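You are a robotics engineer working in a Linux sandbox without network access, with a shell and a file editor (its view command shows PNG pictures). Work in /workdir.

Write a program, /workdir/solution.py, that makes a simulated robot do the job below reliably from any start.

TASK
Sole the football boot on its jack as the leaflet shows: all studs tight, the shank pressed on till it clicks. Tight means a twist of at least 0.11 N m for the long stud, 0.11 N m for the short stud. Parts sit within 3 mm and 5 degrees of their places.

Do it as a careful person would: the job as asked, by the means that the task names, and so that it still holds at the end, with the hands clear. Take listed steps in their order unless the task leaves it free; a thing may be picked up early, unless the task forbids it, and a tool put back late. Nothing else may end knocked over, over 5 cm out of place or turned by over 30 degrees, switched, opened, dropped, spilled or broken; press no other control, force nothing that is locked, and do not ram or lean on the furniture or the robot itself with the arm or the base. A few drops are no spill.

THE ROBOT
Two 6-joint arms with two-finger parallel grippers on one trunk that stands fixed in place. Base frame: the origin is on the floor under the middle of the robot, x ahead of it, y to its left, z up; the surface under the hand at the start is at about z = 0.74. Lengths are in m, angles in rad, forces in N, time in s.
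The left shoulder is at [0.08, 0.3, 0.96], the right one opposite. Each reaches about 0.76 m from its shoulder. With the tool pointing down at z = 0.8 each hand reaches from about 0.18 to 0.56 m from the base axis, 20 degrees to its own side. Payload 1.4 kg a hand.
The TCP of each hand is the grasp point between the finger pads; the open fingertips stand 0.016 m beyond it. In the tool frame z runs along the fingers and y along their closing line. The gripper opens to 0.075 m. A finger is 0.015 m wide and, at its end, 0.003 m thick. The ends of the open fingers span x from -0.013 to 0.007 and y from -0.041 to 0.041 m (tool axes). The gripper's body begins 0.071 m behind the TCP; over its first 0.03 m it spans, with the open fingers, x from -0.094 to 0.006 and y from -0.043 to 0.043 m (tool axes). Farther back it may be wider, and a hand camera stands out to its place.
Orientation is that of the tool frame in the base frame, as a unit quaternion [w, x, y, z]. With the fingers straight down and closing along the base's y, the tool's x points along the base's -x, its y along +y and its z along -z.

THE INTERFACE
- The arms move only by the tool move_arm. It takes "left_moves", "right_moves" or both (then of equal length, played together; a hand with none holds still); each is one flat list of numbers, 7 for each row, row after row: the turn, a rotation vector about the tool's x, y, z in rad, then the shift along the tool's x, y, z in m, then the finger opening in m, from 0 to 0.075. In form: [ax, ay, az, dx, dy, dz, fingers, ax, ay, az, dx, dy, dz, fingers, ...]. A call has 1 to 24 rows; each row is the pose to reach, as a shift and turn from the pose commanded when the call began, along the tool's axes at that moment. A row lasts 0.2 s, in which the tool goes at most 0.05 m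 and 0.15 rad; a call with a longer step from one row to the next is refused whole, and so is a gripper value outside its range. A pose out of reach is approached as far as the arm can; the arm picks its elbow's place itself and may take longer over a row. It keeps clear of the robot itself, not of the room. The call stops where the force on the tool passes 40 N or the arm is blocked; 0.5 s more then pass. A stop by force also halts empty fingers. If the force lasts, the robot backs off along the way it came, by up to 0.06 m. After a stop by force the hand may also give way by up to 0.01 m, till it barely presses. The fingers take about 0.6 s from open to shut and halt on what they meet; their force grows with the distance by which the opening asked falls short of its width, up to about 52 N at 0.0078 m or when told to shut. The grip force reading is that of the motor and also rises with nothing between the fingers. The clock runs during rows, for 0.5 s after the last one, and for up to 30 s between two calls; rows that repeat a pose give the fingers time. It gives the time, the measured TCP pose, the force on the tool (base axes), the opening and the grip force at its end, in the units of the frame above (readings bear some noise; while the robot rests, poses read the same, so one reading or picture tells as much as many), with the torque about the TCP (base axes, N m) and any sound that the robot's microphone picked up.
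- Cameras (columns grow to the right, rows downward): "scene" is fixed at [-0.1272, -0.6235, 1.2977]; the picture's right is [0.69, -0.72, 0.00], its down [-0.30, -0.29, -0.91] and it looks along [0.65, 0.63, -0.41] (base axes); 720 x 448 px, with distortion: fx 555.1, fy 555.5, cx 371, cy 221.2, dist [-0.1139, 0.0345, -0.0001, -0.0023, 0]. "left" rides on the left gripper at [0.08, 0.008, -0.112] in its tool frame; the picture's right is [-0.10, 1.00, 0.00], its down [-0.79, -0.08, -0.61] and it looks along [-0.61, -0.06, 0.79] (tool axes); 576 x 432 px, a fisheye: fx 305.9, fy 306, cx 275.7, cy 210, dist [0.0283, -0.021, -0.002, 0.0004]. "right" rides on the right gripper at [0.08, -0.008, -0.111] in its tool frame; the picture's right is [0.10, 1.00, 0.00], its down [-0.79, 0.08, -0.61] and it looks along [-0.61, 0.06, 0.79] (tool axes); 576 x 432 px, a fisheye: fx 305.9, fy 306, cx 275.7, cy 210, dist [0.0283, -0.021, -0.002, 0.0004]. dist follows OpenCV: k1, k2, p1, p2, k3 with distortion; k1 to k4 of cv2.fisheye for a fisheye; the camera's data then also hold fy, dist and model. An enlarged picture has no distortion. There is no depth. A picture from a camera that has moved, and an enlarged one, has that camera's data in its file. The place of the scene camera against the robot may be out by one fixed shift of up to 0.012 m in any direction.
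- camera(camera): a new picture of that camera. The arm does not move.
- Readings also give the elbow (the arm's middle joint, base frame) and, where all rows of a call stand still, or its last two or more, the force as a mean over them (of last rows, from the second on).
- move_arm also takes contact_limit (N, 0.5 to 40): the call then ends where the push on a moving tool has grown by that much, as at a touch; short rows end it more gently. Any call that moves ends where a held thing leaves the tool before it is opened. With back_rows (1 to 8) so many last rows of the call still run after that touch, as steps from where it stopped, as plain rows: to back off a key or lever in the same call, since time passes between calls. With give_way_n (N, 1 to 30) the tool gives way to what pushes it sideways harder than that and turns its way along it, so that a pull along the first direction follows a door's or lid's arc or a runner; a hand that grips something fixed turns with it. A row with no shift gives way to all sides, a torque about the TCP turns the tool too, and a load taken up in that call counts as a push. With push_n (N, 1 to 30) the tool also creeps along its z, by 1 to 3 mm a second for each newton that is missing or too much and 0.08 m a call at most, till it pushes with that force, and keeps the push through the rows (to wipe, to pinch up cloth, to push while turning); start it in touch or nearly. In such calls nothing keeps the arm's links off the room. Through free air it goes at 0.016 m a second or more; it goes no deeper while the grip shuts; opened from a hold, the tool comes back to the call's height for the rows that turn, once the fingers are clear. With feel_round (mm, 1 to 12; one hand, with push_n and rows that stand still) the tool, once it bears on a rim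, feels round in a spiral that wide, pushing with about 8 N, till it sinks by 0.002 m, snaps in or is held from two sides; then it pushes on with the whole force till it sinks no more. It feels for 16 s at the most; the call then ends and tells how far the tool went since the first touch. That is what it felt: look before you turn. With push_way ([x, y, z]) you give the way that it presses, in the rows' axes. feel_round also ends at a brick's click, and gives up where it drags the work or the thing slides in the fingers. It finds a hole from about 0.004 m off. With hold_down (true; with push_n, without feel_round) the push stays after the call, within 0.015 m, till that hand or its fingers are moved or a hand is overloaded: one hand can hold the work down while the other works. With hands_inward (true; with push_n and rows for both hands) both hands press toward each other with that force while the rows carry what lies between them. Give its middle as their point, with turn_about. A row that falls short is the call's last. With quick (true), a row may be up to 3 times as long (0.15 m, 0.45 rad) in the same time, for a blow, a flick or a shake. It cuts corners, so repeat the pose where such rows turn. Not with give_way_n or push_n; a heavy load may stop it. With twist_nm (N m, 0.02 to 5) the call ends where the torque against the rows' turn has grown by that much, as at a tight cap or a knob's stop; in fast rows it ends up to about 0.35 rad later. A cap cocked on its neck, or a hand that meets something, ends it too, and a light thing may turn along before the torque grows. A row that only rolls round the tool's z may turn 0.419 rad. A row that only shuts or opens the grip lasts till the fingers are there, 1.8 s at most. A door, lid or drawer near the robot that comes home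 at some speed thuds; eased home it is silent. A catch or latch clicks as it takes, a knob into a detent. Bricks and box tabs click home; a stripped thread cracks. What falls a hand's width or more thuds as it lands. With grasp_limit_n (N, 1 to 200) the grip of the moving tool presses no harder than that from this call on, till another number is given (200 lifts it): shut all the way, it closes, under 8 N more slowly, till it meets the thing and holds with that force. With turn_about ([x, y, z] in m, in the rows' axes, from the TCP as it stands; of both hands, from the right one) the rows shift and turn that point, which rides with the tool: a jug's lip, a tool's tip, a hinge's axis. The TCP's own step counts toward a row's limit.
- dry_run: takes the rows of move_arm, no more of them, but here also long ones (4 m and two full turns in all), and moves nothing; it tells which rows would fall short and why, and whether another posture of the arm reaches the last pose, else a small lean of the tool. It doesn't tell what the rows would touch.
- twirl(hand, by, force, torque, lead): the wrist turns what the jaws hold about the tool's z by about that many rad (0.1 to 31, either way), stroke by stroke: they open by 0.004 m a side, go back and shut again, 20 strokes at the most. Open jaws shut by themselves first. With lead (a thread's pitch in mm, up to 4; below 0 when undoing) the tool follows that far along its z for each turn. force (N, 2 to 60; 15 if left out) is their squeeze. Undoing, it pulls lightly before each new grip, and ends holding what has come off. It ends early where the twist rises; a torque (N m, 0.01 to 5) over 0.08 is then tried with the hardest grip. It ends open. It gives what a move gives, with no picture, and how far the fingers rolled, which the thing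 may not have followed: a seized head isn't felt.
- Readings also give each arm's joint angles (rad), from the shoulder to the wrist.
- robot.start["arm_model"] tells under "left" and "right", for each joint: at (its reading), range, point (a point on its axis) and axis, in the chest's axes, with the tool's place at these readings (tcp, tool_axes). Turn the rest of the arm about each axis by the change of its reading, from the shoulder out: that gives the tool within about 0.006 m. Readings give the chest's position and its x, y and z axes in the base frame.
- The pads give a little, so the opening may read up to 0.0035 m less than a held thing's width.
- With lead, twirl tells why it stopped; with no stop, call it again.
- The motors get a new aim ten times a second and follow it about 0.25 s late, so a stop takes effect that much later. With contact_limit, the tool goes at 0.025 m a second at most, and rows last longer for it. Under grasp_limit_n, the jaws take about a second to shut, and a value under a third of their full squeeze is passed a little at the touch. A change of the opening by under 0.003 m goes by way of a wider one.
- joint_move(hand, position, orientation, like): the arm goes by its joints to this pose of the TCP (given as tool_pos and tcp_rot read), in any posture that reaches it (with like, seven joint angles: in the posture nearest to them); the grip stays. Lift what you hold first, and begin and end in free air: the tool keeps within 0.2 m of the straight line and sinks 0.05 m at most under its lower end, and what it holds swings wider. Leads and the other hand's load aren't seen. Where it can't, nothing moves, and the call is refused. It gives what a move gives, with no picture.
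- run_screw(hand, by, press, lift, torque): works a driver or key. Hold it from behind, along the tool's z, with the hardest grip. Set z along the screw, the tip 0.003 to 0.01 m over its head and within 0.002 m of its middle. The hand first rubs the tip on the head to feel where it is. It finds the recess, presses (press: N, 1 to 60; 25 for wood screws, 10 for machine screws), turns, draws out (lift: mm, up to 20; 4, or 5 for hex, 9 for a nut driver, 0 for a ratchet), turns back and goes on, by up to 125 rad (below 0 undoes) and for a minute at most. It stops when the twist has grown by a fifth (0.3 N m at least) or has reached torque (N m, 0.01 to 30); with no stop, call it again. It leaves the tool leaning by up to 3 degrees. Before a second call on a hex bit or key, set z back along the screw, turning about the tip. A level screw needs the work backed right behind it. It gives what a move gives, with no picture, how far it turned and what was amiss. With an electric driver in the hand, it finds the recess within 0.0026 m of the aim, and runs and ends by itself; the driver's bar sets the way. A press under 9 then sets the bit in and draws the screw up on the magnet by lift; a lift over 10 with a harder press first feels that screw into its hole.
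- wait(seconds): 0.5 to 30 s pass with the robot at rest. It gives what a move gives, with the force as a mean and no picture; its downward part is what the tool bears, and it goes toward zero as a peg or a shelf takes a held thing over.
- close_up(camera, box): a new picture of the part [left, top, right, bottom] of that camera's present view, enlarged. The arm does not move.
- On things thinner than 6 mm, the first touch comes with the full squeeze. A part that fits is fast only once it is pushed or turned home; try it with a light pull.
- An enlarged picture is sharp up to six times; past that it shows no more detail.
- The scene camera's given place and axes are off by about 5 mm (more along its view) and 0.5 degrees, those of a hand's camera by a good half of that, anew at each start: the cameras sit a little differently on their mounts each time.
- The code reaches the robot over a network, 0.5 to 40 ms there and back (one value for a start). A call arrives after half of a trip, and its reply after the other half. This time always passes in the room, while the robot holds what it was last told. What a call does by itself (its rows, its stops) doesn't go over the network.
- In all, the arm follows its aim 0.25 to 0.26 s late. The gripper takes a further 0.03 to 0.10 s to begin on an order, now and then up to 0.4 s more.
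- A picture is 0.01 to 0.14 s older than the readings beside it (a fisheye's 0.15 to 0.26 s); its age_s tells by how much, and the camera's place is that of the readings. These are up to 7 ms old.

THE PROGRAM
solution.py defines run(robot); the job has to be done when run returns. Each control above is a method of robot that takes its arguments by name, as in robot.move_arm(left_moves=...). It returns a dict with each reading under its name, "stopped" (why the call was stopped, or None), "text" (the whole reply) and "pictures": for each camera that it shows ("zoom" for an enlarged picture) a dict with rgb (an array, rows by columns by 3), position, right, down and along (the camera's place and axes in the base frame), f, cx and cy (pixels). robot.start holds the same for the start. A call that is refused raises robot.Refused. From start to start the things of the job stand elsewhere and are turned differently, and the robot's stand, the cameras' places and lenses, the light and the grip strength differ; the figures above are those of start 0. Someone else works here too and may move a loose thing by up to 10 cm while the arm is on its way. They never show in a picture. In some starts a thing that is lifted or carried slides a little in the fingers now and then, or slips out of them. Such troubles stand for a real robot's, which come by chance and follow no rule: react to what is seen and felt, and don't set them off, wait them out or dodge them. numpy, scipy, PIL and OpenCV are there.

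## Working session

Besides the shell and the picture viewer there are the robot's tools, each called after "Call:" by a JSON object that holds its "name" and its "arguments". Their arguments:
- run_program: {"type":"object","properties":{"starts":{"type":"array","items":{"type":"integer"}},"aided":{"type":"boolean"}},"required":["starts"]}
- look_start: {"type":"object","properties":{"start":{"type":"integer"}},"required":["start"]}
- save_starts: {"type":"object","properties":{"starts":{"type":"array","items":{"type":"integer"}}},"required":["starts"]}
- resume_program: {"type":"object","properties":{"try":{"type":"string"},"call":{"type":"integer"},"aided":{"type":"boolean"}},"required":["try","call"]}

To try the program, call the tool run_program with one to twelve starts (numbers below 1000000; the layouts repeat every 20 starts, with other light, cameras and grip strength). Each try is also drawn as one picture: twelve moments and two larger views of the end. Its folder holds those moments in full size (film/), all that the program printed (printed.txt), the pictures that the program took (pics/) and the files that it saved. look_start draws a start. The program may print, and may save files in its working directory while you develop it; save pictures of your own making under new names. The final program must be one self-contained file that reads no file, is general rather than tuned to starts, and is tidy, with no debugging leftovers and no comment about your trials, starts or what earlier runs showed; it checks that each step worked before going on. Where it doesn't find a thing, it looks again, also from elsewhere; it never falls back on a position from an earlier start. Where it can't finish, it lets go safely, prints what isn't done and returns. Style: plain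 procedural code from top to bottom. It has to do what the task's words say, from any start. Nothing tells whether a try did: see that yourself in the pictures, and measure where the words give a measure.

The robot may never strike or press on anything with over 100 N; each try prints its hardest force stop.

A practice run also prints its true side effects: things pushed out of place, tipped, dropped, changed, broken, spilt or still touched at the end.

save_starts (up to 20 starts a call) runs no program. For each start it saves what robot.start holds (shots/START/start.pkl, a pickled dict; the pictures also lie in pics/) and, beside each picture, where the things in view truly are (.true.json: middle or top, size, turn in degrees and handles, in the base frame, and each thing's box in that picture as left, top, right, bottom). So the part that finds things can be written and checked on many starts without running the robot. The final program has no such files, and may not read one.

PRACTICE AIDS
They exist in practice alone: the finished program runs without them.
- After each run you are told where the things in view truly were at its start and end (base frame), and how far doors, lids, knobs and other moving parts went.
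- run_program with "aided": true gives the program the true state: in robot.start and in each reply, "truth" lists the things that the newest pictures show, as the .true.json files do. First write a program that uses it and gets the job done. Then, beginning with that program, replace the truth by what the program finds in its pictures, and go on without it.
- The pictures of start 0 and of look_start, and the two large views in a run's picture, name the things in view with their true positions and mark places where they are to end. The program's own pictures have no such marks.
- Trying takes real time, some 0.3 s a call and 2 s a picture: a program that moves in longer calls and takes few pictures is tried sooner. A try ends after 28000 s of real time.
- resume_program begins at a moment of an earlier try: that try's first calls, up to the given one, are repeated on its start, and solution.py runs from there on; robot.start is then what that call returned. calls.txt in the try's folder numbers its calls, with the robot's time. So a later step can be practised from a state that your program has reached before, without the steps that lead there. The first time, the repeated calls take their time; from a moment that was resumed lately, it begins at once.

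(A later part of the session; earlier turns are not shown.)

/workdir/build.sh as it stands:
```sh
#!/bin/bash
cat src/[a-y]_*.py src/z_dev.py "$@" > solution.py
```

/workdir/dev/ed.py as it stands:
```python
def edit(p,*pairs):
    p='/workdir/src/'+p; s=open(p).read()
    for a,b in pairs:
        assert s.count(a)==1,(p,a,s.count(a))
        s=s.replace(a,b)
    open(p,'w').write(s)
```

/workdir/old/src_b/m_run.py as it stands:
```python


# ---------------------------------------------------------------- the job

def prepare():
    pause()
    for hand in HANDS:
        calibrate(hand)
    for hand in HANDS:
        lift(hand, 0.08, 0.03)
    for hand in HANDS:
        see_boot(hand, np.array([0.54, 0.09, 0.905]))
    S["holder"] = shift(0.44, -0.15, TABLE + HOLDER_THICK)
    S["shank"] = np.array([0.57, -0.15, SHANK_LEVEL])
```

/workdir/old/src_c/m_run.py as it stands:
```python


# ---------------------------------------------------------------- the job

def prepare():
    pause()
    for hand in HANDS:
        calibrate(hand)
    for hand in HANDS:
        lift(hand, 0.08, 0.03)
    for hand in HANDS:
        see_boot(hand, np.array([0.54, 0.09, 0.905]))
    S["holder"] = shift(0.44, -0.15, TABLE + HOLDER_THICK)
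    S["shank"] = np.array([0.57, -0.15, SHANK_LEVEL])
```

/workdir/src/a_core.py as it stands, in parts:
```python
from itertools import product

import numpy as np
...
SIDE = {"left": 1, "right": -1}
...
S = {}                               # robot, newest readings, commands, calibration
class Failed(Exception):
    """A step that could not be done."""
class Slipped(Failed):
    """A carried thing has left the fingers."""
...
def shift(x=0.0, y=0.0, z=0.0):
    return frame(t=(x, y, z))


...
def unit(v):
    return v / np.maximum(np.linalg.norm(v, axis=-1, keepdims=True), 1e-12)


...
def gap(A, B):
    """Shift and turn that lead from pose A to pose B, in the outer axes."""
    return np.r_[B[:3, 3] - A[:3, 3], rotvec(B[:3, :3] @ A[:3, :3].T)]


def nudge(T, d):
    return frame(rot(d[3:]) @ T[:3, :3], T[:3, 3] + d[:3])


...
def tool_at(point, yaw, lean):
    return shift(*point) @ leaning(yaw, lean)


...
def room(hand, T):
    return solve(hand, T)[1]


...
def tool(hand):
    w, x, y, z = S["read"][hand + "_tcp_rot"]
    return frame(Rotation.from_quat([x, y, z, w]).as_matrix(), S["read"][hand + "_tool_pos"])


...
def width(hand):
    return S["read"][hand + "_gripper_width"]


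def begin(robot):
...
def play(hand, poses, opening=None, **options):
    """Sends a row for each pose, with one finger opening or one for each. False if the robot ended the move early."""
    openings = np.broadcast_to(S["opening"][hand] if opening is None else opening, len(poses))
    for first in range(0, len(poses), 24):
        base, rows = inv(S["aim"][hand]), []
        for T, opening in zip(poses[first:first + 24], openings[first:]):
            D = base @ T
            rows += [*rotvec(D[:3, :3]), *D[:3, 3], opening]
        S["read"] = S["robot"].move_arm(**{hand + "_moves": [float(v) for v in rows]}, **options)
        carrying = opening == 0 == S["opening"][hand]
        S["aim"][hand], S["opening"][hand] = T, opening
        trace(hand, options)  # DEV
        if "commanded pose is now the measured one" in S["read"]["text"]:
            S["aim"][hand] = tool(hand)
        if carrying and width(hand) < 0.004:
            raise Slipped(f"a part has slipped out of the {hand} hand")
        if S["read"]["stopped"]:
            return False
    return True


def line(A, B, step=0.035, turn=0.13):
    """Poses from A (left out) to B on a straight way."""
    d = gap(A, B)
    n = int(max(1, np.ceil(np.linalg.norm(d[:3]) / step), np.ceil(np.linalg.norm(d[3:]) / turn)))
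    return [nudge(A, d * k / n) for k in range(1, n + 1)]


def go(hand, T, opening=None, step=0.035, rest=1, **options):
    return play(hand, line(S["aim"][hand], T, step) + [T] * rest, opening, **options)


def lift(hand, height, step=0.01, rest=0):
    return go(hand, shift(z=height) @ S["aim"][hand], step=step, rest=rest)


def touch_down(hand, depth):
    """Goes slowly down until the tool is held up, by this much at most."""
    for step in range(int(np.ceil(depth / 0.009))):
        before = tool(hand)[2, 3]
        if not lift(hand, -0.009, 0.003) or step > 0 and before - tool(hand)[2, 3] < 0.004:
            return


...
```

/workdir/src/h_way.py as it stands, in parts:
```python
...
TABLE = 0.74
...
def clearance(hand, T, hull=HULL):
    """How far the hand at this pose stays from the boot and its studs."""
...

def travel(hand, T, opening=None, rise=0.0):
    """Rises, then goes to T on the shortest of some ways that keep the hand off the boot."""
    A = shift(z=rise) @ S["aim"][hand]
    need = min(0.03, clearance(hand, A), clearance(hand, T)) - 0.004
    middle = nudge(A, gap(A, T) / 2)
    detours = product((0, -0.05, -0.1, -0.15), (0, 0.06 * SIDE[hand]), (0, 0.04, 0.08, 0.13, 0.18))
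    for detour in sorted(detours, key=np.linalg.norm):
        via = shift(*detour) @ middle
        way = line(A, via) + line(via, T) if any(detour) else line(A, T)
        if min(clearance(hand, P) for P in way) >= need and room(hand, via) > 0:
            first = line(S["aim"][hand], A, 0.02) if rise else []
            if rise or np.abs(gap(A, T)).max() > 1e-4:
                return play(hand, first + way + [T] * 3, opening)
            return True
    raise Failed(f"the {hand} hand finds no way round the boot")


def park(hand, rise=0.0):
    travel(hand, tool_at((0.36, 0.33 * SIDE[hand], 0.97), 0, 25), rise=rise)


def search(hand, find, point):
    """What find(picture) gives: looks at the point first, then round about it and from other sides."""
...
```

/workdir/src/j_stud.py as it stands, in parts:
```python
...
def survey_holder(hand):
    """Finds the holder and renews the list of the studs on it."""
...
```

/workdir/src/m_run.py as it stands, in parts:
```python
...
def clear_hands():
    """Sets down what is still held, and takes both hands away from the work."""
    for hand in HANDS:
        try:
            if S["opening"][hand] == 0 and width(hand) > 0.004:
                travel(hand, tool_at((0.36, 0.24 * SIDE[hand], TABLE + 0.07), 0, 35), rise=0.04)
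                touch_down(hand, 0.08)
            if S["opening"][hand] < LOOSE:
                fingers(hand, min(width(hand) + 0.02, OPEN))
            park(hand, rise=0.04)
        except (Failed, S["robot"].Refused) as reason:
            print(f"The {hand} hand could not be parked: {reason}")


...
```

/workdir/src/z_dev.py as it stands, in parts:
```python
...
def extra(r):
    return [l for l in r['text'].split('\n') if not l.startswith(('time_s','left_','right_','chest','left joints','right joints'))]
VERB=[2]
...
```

Call:
{"name": "run_program", "arguments": {"starts": [20,21,38,23]}}

```text
start 20: the program ran to its end; ended at 57 s after 51 calls; force stops 0; side effects: none; picture: runs/028_start20/film.png
truly, at the start (base frame, m): sole plate middle [0.556, 0.372, 0.761], turned 24.0 degrees; long stud middle [0.414, -0.147, 0.76], turned -93.0 degrees; long stud middle [0.461, -0.2, 0.76], turned -93.0 degrees; short stud middle [0.417, -0.097, 0.758], turned -93.0 degrees; short stud middle [0.411, -0.197, 0.758], turned -93.0 degrees; short stud middle [0.467, -0.1, 0.758], turned -93.0 degrees; short stud middle [0.464, -0.15, 0.758], turned -93.0 degrees; shank middle [0.595, -0.109, 0.744], turned -58.0 degrees; stud holder middle [0.439, -0.149, 0.747], turned -93.0 degrees; plate rest middle [0.552, 0.373, 0.747], turned 24.0 degrees; football boot middle [0.538, 0.087, 0.833], turned -90.0 degrees; leaflet middle [0.788, -0.168, 0.873], turned -91.0 degrees
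truly, at the end (base frame, m): sole plate middle [0.552, 0.086, 0.915], turned -89.0 degrees; long stud middle [0.414, -0.147, 0.76], turned -93.0 degrees; long stud middle [0.461, -0.2, 0.76], turned -93.0 degrees; short stud middle [0.417, -0.097, 0.758], turned -93.0 degrees; short stud middle [0.411, -0.197, 0.758], turned -93.0 degrees; short stud middle [0.467, -0.1, 0.758], turned -93.0 degrees; short stud middle [0.464, -0.15, 0.758], turned -93.0 degrees; shank middle [0.595, -0.109, 0.744], turned -58.0 degrees; football boot middle [0.538, 0.087, 0.833], turned -90.0 degrees; stud holder middle [0.439, -0.149, 0.747], turned -93.0 degrees; plate rest middle [0.552, 0.373, 0.747], turned 24.0 degrees; leaflet middle [0.788, -0.168, 0.873], turned -91.0 degrees
fingers left [ 1.4 -1.3  0.7] 0.8333333333333334
fingers left [ 1.2 -1.3  0.7] 0.9333333333333333
fingers right [-1.2 -1.  -0.2] 1.0
== checkpoint seen call 13 t 11.8 real 26
 locate holder_outline [ 437.1 -156.7  747.3] yaw 88.9 tilt [2.4 2.1] 0.77 1.0 0.0005244686156543234
 stock [('red', [0.461, -0.207]), ('silver', [0.462, -0.157]), ('silver', [0.463, -0.107]), ('silver', [0.411, -0.206]), ('red', [0.412, -0.156]), ('silver', [0.413, -0.106])]
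 locate plate_outline [556.  378.1 760.7] yaw 25.1 tilt [ 0.2 -1.8] 0.87 1.0 0.0004698539403005057
   miss [  0.4  -6.6 -42.3  -7.6 -12.8   8.3]
   miss [ -1.8   1.3 -11.6  -6.2   7.6   8.1]
   miss [ 0.4  1.5  0.2 -5.  -4.8 -0.1]
  on closing [ 0.1 -0.5  0.4] [ 0.05 -0.14  0.29] 0.0572
== checkpoint plateheld call 26 t 28.8 real 52
 plate on boot [11.3 23.6 22.9] [1.66 1.21 0.91] 0.0
 plate on boot [11.3 23.6 22.9] [1.66 1.21 0.91] 0.0
 plate on boot [11.2 23.6 22.9] [1.66 1.21 0.91] 0.0
 plate on boot [11.2 23.6 22.9] [1.66 1.21 0.91] 0.0
 plate on boot [11.2 23.6 22.9] [1.66 1.21 0.91] 0.0
 plate on boot [11.2 23.6 22.9] [1.66 1.21 0.91] 0.0
Not done: sole plate, shank (the plate does not go over the sockets).
l t=41.4 err [ 193.9 -110.3  172.2] lag [   -58 -37454  76624 -40058    375   1670] F [-2.4, 0.0, -1.0] T [0.03, -0.05, 0.0] w 0.0572 52.0 left hand out of reach, approached as far as the arm can: row 2 (row 2: joint 4 at its end (1 is at the shoulder); short by 0.011 m and 0.0 rad)
l t=53.8 err [ 199.2 -205.2    9. ] lag [  -203 -26664  53970 -27903    447   1471] F [-1.9, 1.2, 0.2] T [-0.04, -0.1, -0.06] w 0.075 0.1 left hand out of reach, approached as far as the arm can: row 4 (row 4: joint 4 at its end (1 is at the shoulder); short by 0.021 m and 0.017 rad)
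real time 111

start 21: the program ran to its end; ended at 123 s after 96 calls; force stops 0; side effects: none; picture: runs/028_start21/film.png
truly, at the start (base frame, m): sole plate middle [0.463, 0.355, 0.761], turned 0.0 degrees; long stud middle [0.485, -0.196, 0.76], turned -88.0 degrees; long stud middle [0.537, -0.244, 0.76], turned -88.0 degrees; short stud middle [0.483, -0.146, 0.758], turned -88.0 degrees; short stud middle [0.487, -0.246, 0.758], turned -88.0 degrees; short stud middle [0.533, -0.144, 0.758], turned -88.0 degrees; short stud middle [0.535, -0.194, 0.758], turned -88.0 degrees; shank middle [0.63, -0.087, 0.744], turned -96.0 degrees; plate rest middle [0.46, 0.358, 0.747], turned 0.0 degrees; stud holder middle [0.51, -0.195, 0.747], turned -88.0 degrees; football boot middle [0.538, 0.087, 0.833], turned -90.0 degrees; leaflet middle [0.803, -0.137, 0.873], turned -82.0 degrees
truly, at the end (base frame, m): sole plate middle [0.375, 0.22, 0.751], turned -4.0 degrees; long stud middle [0.485, -0.196, 0.76], turned -88.0 degrees; long stud middle [0.537, -0.244, 0.76], turned -88.0 degrees; short stud middle [0.483, -0.146, 0.758], turned -88.0 degrees; short stud middle [0.487, -0.246, 0.758], turned -88.0 degrees; short stud middle [0.533, -0.144, 0.758], turned -88.0 degrees; short stud middle [0.535, -0.194, 0.758], turned -88.0 degrees; shank middle [0.63, -0.087, 0.744], turned -96.0 degrees; plate rest middle [0.46, 0.358, 0.747], turned 0.0 degrees; stud holder middle [0.51, -0.195, 0.747], turned -88.0 degrees; football boot middle [0.538, 0.087, 0.833], turned -90.0 degrees
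.2  18.2]
 plate on boot [-7.5  9.4  6.3] [1.11 1.03 0.53] 0.89
   miss [ -8.5  -7.6   2.5 -19.1  19.2  -7.2]
 plate on boot [ 3.6 -0.9  9.1] [-0.33 -0.06 -0.35] 0.91
   miss [ 0.6  3.6  0.   1.7 -5.9  5.8]
 plate on boot [ 1.7 -0.4  9.7] [-0.12 -0.02 -0.06] 0.88
   miss [ 0.3  1.7 -0.6  0.5 -2.2  0.9]
 plate on boot [ 1.2 -0.3  8.7] [0.   0.09 0.02] 0.89
   miss [ 0.3  1.2  0.3 -1.5 -0.  -0.2]
 plate on boot [4.4 2.1 4.3] [ 1.09 -0.85 -0.23] 0.9
 plate on boot [4.  2.2 4.2] [ 1.1  -0.84 -0.22] 0.9
   miss [-1.8  3.7  5.5 14.5 19.4  3.1]
 plate on boot [-6.5  2.9  6. ] [ 0.08 -0.02  0.3 ] 0.91
   miss [-2.3 -6.6  3.1 -0.1  1.4 -5.2]
 plate on boot [ 0.2 -1.   7.2] [-0.65  0.38  0.05] 0.92
   miss [  1.    0.2   1.5  -6.6 -11.5  -0.7]
 plate on boot [-0.3 -0.6  7. ] [-0.52  0.26  0.16] 0.91
   miss [ 0.7 -0.4  1.8 -4.7 -9.1 -2.7]
 plate on boot [3.1 2.1 4.5] [ 0.81 -0.9  -0.12] 0.9
 plate on boot [1.8 2.6 4.2] [ 0.92 -0.86 -0.07] 0.9
   miss [-2.   1.5  5.6 14.9 16.4  0.4]
 plate on boot [ 6.8 -3.6  6.2] [-0.59 -0.31 -0.43] 0.91
   miss [  3.3   6.8   3.    6.3 -10.5   6.7]
 plate on boot [ 0.2 -1.4  7.1] [-0.64  0.3   0.08] 0.91
   miss [  1.5   0.2   1.7  -5.1 -11.3  -1.3]
 plate on boot [-1.2 -0.5  7.6] [-0.23  0.72 -0.13] 0.9
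   miss [  0.5  -1.    0.9 -12.3  -4.4   3.2]
 plate on boot [-2.3  0.3  6.1] [-0.12  0.14  0.2 ] 0.9
   miss [ 0.1 -2.4  2.7 -2.8 -2.  -3.3]
 plate on boot [-1.5  0.3  7.1] [-0.27  0.48  0.25] 0.89
   miss [-0.  -1.4  1.5 -8.6 -4.8 -3.8]
 plate on boot [-0.4 -0.4  6.7] [-0.19  0.23  0.03] 0.91
   miss [ 0.6 -0.5  2.1 -4.  -3.4 -0.2]
 plate on boot [1.9 2.3 4.1] [ 1.05 -0.89 -0.19] 0.9
 plate on boot [3.1 1.9 4.4] [ 0.97 -0.93 -0.22] 0.9
   miss [-1.5  2.7  5.4 16.2 17.2  2.9]
 plate on boot [-0.3 -1.1  5.5] [-0.11 -0.38 -0.23] 0.91
   miss [ 1.2 -0.5  3.6  7.  -1.9  3.4]
 plate on boot [-0.4 -1.2  7. ] [-0.66  0.36 -0.07] 0.91
   miss [  1.2  -0.3   1.7  -5.9 -11.7   1.3]
 plate on boot [-0.4  0.6  6.2] [-0.34 -0.19 -0.06] 0.9
   miss [-0.5 -0.6  3.   3.5 -5.9  0.6]
 plate on boot [-1.8 -1.3  7.5] [-0.6   0.57  0.36] 0.9
   miss [  1.6  -1.7   1.  -10.3 -10.5  -5.9]
 plate on boot [-0.2 -1.3  7.4] [-0.28  0.25 -0.03] 0.9
   miss [ 1.4 -0.1  1.4 -4.3 -5.   0.7]
 plate on boot [-1.4  0.8 11.3] [0.11 0.05 0.02] 0.87
   miss [-0.9 -1.3 -2.3 -0.9  1.9 -0.2]
 plate on boot [ 2.  -0.4  6.2] [-0.13 -0.22 -0.02] 0.92
   miss [ 0.6  1.8  3.   3.9 -2.2 -0.1]
Not done: sole plate, shank (the plate does not go over the sockets).
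real time 225

start 38: the program ran to its end; ended at 53 s after 49 calls; force stops 0; side effects: none; picture: runs/028_start38/film.png
truly, at the start (base frame, m): sole plate middle [0.501, 0.406, 0.761], turned 25.0 degrees; long stud middle [0.453, -0.229, 0.76], turned -68.0 degrees; long stud middle [0.518, -0.257, 0.76], turned -68.0 degrees; short stud middle [0.435, -0.183, 0.758], turned -68.0 degrees; short stud middle [0.472, -0.276, 0.758], turned -68.0 degrees; short stud middle [0.481, -0.164, 0.758], turned -68.0 degrees; short stud middle [0.5, -0.211, 0.758], turned -68.0 degrees; shank middle [0.66, -0.106, 0.744], turned -102.0 degrees; stud holder middle [0.477, -0.22, 0.747], turned -68.0 degrees; plate rest middle [0.497, 0.407, 0.747], turned 25.0 degrees; football boot middle [0.538, 0.087, 0.833], turned -90.0 degrees
truly, at the end (base frame, m): sole plate middle [0.551, 0.091, 0.915], turned -89.0 degrees; long stud middle [0.453, -0.229, 0.76], turned -68.0 degrees; long stud middle [0.518, -0.257, 0.76], turned -68.0 degrees; short stud middle [0.435, -0.183, 0.758], turned -68.0 degrees; short stud middle [0.472, -0.276, 0.758], turned -68.0 degrees; short stud middle [0.481, -0.164, 0.758], turned -68.0 degrees; short stud middle [0.5, -0.211, 0.758], turned -68.0 degrees; shank middle [0.66, -0.106, 0.744], turned -102.0 degrees; football boot middle [0.538, 0.087, 0.833], turned -90.0 degrees; stud holder middle [0.477, -0.22, 0.747], turned -68.0 degrees; plate rest middle [0.497, 0.407, 0.747], turned 25.0 degrees; leaflet middle [0.82, -0.13, 0.873], turned -83.0 degrees
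fingers left [ 0.8  0.6 -4.6] 0.9166666666666666
fingers right [-1.   1.9  0.9] 0.9333333333333333
== checkpoint seen call 11 t 9.7 real 22
 locate holder_outline [ 479.  -217.9  754.5] yaw 110.0 tilt [-0.3 -0.5] 0.8 1.0 0.000541449725409546
 stock [('red', [0.52, -0.256]), ('silver', [0.503, -0.209]), ('silver', [0.485, -0.162]), ('silver', [0.473, -0.273]), ('red', [0.456, -0.226]), ('silver', [0.438, -0.179])]
 locate plate_outline [497.8 409.1 761.4] yaw 27.8 tilt [ 0.9 -0.8] 0.7 1.0 0.0005979530715268297
   miss [  3.2  -2.8 -43.7 -18.4 -16.5   4.7]
   miss [  0.2  -0.6 -12.3   4.   -3.   -7.8]
   miss [-0.3 -0.5 -0.8 -5.4  2.1  5.2]
  on closing [-0.   0.1  0.3] [-0.11  0.08 -0.11] 0.0569
== checkpoint plateheld call 24 t 26.4 real 49
 plate on boot [ 8.5 22.5 22.8] [1.46 1.6  0.63] 0.0
 plate on boot [ 8.5 22.5 22.8] [1.46 1.6  0.63] 0.0
 plate on boot [ 8.5 22.5 22.8] [1.46 1.6  0.63] 0.0
 plate on boot [ 8.5 22.5 22.8] [1.46 1.6  0.63] 0.0
 plate on boot [ 8.5 22.5 22.8] [1.46 1.6  0.63] 0.0
 plate on boot [ 8.5 22.5 22.8] [1.46 1.6  0.63] 0.0
Not done: sole plate, shank (the plate does not go over the sockets).
l t=38.6 err [ 193.9 -108.3  170.6] lag [   -55 -24678  50475 -26697    396   1646] F [-3.2, 1.2, -1.6] T [0.06, -0.06, 0.0] w 0.0569 49.9 left hand out of reach, approached as far as the arm can: row 1 (row 1: joint 4 at its end (1 is at the shoulder); short by 0.003 m and 0.0 rad)
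l t=50.7 err [ 198.3 -203.8    6.7] lag [  -203 -10942  21787 -11449    462   1444] F [-4.7, 1.4, -0.8] T [-0.07, -0.04, -0.03] w 0.0749 0.0 left hand out of reach, approached as far as the arm can: row 4 (row 4: joint 4 at its end (1 is at the shoulder); short by 0.021 m and 0.017 rad)
real time 104

start 23: the program ran to its end; ended at 56 s after 51 calls; force stops 0; side effects: none; picture: runs/028_start23/film.png
truly, at the start (base frame, m): sole plate middle [0.421, 0.362, 0.761], turned -30.0 degrees; long stud middle [0.397, -0.163, 0.76], turned -87.0 degrees; long stud middle [0.45, -0.21, 0.76], turned -87.0 degrees; short stud middle [0.395, -0.113, 0.758], turned -87.0 degrees; short stud middle [0.4, -0.213, 0.758], turned -87.0 degrees; short stud middle [0.445, -0.11, 0.758], turned -87.0 degrees; short stud middle [0.447, -0.16, 0.758], turned -87.0 degrees; shank middle [0.525, -0.128, 0.744], turned -51.0 degrees; plate rest middle [0.42, 0.366, 0.747], turned -30.0 degrees; stud holder middle [0.422, -0.161, 0.747], turned -87.0 degrees; football boot middle [0.538, 0.087, 0.833], turned -90.0 degrees; leaflet middle [0.808, -0.155, 0.873], turned -92.0 degrees
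truly, at the end (base frame, m): sole plate middle [0.547, 0.094, 0.915], turned -89.0 degrees; long stud middle [0.397, -0.163, 0.76], turned -87.0 degrees; long stud middle [0.45, -0.21, 0.76], turned -87.0 degrees; short stud middle [0.395, -0.113, 0.758], turned -87.0 degrees; short stud middle [0.4, -0.213, 0.758], turned -87.0 degrees; short stud middle [0.445, -0.11, 0.758], turned -87.0 degrees; short stud middle [0.447, -0.16, 0.758], turned -87.0 degrees; shank middle [0.525, -0.128, 0.744], turned -51.0 degrees; football boot middle [0.538, 0.087, 0.833], turned -90.0 degrees; stud holder middle [0.422, -0.161, 0.747], turned -87.0 degrees; plate rest middle [0.42, 0.366, 0.747], turned -30.0 degrees; leaflet middle [0.808, -0.155, 0.873], turned -92.0 degrees
fingers left [ 5.6  2.9 -5. ] 0.8666666666666667
fingers right [-3.7  2.2  9.5] 0.8333333333333334
fingers right [-3.6  2.5  9.5] 0.9666666666666667
== checkpoint seen call 13 t 12.2 real 26
 locate holder_outline [ 422.8 -158.9  754.1] yaw 89.4 tilt [ 0.9 -1.6] 0.83 1.0 0.0005051314809787957
 stock [('red', [0.447, -0.209]), ('silver', [0.448, -0.159]), ('silver', [0.448, -0.109]), ('silver', [0.397, -0.209]), ('red', [0.398, -0.159]), ('silver', [0.398, -0.109])]
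 locate plate_outline [418.3 369.9 760.2] yaw -31.1 tilt [ 1.2 -2.7] 0.44 1.0 0.0008990056953141723
   miss [  2.3  -5.1 -45.2  -1.2  -8.7   3.3]
   miss [ -1.2  -0.3 -16.2   6.   10.8  10.8]
   miss [-0.4 -2.   0.4  0.  -1.9 -6.4]
   miss [-0.2 -1.3  0.2 -3.5 -4.7  2.5]
  on closing [0.4 1.3 0.3] [-0.2   0.16 -0.28] 0.0575
== checkpoint plateheld call 28 t 32.1 real 57
 plate on boot [ 5.2 21.6 41.5] [1.16 1.53 0.48] 0.0
 plate on boot [ 5.2 21.6 41.5] [1.16 1.53 0.48] 0.0
 plate on boot [ 5.2 21.6 41.5] [1.16 1.53 0.48] 0.0
 plate on boot [ 5.2 21.6 41.5] [1.16 1.53 0.48] 0.0
 plate on boot [ 5.2 21.6 41.5] [1.16 1.53 0.48] 0.0
 plate on boot [ 5.2 21.6 41.5] [1.16 1.53 0.48] 0.0
Not done: sole plate, shank (the plate does not go over the sockets).
l t=44.1 err [ 192.4 -107.2  161.3] lag [   -64 -22472  45947 -24376    320   1689] F [-4.2, 1.4, -1.5] T [0.08, -0.08, 0.03] w 0.0575 57.8 left hand out of reach, approached as far as the arm can: row 1 (row 1: joint 4 at its end (1 is at the shoulder); short by 0.007 m and 0.0 rad)
l t=53.7 err [ 196.1 -201.4    5.8] lag [  -208 -11259  22443 -11802    404   1506] F [0.1, -0.5, -0.4] T [-0.01, 0.0, 0.01] w 0.0753 0.1 left hand out of reach, approached as far as the arm can: row 4 (row 4: joint 4 at its end (1 is at the shoulder); short by 0.03 m and 0.035 rad)
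real time 109
```

```bash
cd /workdir; tail -14 runs/028_start20/calls.txt; sed -i '/if 1 not in STEPS: survey_holder/d' src/m_run.py; cat > dev/e21.py <<'E'
def run(robot):
    begin(robot); VERB[0]=0; h='left'
    def show(tag):
        print(tag,'t',S['read']['time_s'],'tool',np.round(tool(h)[:3,3]*1000),'aim',np.round(S['aim'][h][:3,3]*1000),'stopped',S['read']['stopped'],extra(S['read']))
    go(h,tool_at((.45,.3,.95),0,20),rest=2); show('a')
    A=S['aim'][h]
    way=line(A,shift(z=.25)@A)+line(shift(z=.25)@A,shift(y=.05)@A)
    print([round(room(h,P),3) for P in way],[round(P[2,3],3) for P in way])
    play(h,way+way[-1:]*2); show('b')
    play(h,[S['aim'][h]]*2); show('c')
    lift(h,-.03,rest=2); show('d')
    lift(h,-.03,rest=2); show('e')
    lift(h,-.03,rest=2); show('f')
E
./build.sh dev/e21.py
```

```text
38 38.8 s camera
39 39.8 s close_up
40 39.8 s camera
41 41.4 s move_arm
42 42.8 s move_arm
43 44.1 s move_arm
44 45.4 s move_arm
45 46.8 s move_arm
46 48.1 s move_arm
47 49.4 s move_arm
48 50.8 s move_arm
49 52.3 s move_arm
50 53.8 s move_arm
51 56.5 s move_arm
```

Call:
{"name": "run_program", "arguments": {"starts": [20]}}

```text
start 20: the program ran to its end; ended at 9 s after 6 calls; force stops 0; side effects: none; picture: runs/029_start20/film.png
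truly, at the start (base frame, m): sole plate middle [0.556, 0.372, 0.761], turned 24.0 degrees; long stud middle [0.414, -0.147, 0.76], turned -93.0 degrees; long stud middle [0.461, -0.2, 0.76], turned -93.0 degrees; short stud middle [0.417, -0.097, 0.758], turned -93.0 degrees; short stud middle [0.411, -0.197, 0.758], turned -93.0 degrees; short stud middle [0.467, -0.1, 0.758], turned -93.0 degrees; short stud middle [0.464, -0.15, 0.758], turned -93.0 degrees; shank middle [0.595, -0.109, 0.744], turned -58.0 degrees; stud holder middle [0.439, -0.149, 0.747], turned -93.0 degrees; plate rest middle [0.552, 0.373, 0.747], turned 24.0 degrees; football boot middle [0.538, 0.087, 0.833], turned -90.0 degrees; leaflet middle [0.788, -0.168, 0.873], turned -91.0 degrees
truly, at the end (base frame, m): sole plate middle [0.556, 0.372, 0.761], turned 24.0 degrees; long stud middle [0.414, -0.147, 0.76], turned -93.0 degrees; long stud middle [0.461, -0.2, 0.76], turned -93.0 degrees; short stud middle [0.417, -0.097, 0.758], turned -93.0 degrees; short stud middle [0.411, -0.197, 0.758], turned -93.0 degrees; short stud middle [0.467, -0.1, 0.758], turned -93.0 degrees; short stud middle [0.464, -0.15, 0.758], turned -93.0 degrees; shank middle [0.595, -0.109, 0.744], turned -58.0 degrees; stud holder middle [0.439, -0.149, 0.747], turned -93.0 degrees; football boot middle [0.538, 0.087, 0.833], turned -90.0 degrees; plate rest middle [0.552, 0.373, 0.747], turned 24.0 degrees; leaflet middle [0.788, -0.168, 0.873], turned -91.0 degrees
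a t 1.6 tool [448. 301. 946.] aim [450. 300. 950.] stopped None []
[np.float64(0.516), np.float64(0.387), np.float64(0.249), np.float64(0.09), np.float64(-0.058), np.float64(-0.12), np.float64(-0.15), np.float64(-0.209), np.float64(-0.15), np.float64(-0.12), np.float64(-0.06), np.float64(0.087), np.float64(0.245), np.float64(0.383), np.float64(0.51), np.float64(0.632)] [np.float64(0.981), np.float64(1.012), np.float64(1.044), np.float64(1.075), np.float64(1.106), np.float64(1.138), np.float64(1.169), np.float64(1.2), np.float64(1.169), np.float64(1.138), np.float64(1.106), np.float64(1.075), np.float64(1.044), np.float64(1.012), np.float64(0.981), np.float64(0.95)]
l t=3.2 err [ -0.7 -48.5 140.7] lag [-131 -520 1455 -935  -47 -124] F [-3.9, 0.0, -4.0] T [-0.01, -0.06, -0.03] w 0.0752 0.0 left hand out of reach, approached as far as the arm can: row 5 (row 5: joint 4 at its end (1 is at the shoulder); short by 0.018 m and 0.0 rad)
b t 3.2 tool [ 449.  302. 1091.] aim [450. 350. 950.] stopped None ['left hand out of reach, approached as far as the arm can: row 5 (row 5: joint 4 at its end (1 is at the shoulder); short by 0.018 m and 0.0 rad)']
c t 4.1 tool [ 449.  302. 1091.] aim [450. 350. 950.] stopped None []
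d t 5.8 tool [ 451.  301. 1056.] aim [450. 350. 920.] stopped None []
e t 7.6 tool [ 450.  302. 1026.] aim [450. 350. 890.] stopped None []
f t 9.3 tool [450. 301. 996.] aim [450. 350. 860.] stopped None []
```

```bash
cd /workdir/dev; python - <<'E'
from ed import edit
edit('a_core.py',
("from itertools import product\n","import re\nfrom itertools import product\n"),
('''        if "commanded pose is now the measured one" in S["read"]["text"]:
            S["aim"][hand] = tool(hand)
        if carrying and width(hand) < 0.004:
            raise Slipped(f"a part has slipped out of the {hand} hand")
        if S["read"]["stopped"]:
            return False
''','''        short = re.search(r"\\(row (\\d+):.*?short by ([\\d.]+) m and ([\\d.]+) rad", S["read"]["text"])
        if "commanded pose is now the measured one" in S["read"]["text"]:
            S["aim"][hand] = tool(hand)
        elif short:                  # the call has ended at that row, as near to it as the arm reaches
            T = poses[first + int(short[1]) - 1]
            d = gap(T, tool(hand))
            S["aim"][hand] = nudge(T, np.r_[unit(d[:3]) * float(short[2]), unit(d[3:]) * float(short[3])])
        if carrying and width(hand) < 0.004:
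            raise Slipped(f"a part has slipped out of the {hand} hand")
        if short or S["read"]["stopped"]:
            return False
'''))
s=open('/workdir/src/h_way.py').read()
a=s.index('def travel('); b=s.index('def park(')
s=s[:a]+'''def way_round(hand, A, T):
    """Poses from A to T, on the shortest of some ways that keep the hand off the boot."""
    need = min(0.03, clearance(hand, A), clearance(hand, T)) - 0.004
    middle = nudge(A, gap(A, T) / 2)
    detours = product((0, -0.05, -0.1, -0.15), (0, 0.06 * SIDE[hand]), (0, 0.04, 0.08, 0.13, 0.18))
    for detour in sorted(detours, key=np.linalg.norm):
        via = shift(*detour) @ middle
        way = line(A, via) + line(via, T) if any(detour) else line(A, T)
        if min(clearance(hand, P) for P in way) >= need and room(hand, via) > 0:
            return way
    raise Failed(f"the {hand} hand finds no way round the boot")


def travel(hand, T, opening=None, rise=0.0):
    """Rises, then goes to T; where it is stopped, it tries again from higher up. False if it does not get there."""
    if not rise and np.abs(gap(S["aim"][hand], T)).max() < 1e-4:
        return True
    for attempt in range(3):
        while rise > 0.004 and room(hand, shift(z=rise) @ S["aim"][hand]) < 0.05:
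            rise /= 2
        A = shift(z=rise) @ S["aim"][hand]
        first = line(S["aim"][hand], A, 0.02) if rise else []
        if play(hand, first + way_round(hand, A, T) + [T] * 3, opening) or np.linalg.norm(gap(tool(hand), T)[:3]) < 0.025:
            return True
        rise = 0.05
    return False


'''+s[b:]
open('/workdir/src/h_way.py','w').write(s)
edit('m_run.py',('''                travel(hand, tool_at((0.36, 0.24 * SIDE[hand], TABLE + 0.07), 0, 35), rise=0.04)
                touch_down(hand, 0.08)
''','''                travel(hand, tool_at((0.36, 0.24 * SIDE[hand], TABLE + 0.07), 0, 35), rise=0.04)
                touch_down(hand, tool(hand)[2, 3] - TABLE + 0.01)
'''))
E
cat > e20.py <<'E'
STEPS=[0,1,3]
def fit_long_studs():
    park("left"); survey_holder("right")
E
cd ..; ./build.sh dev/e20.py; python -c "import solution"
```

```text
(no output)
```

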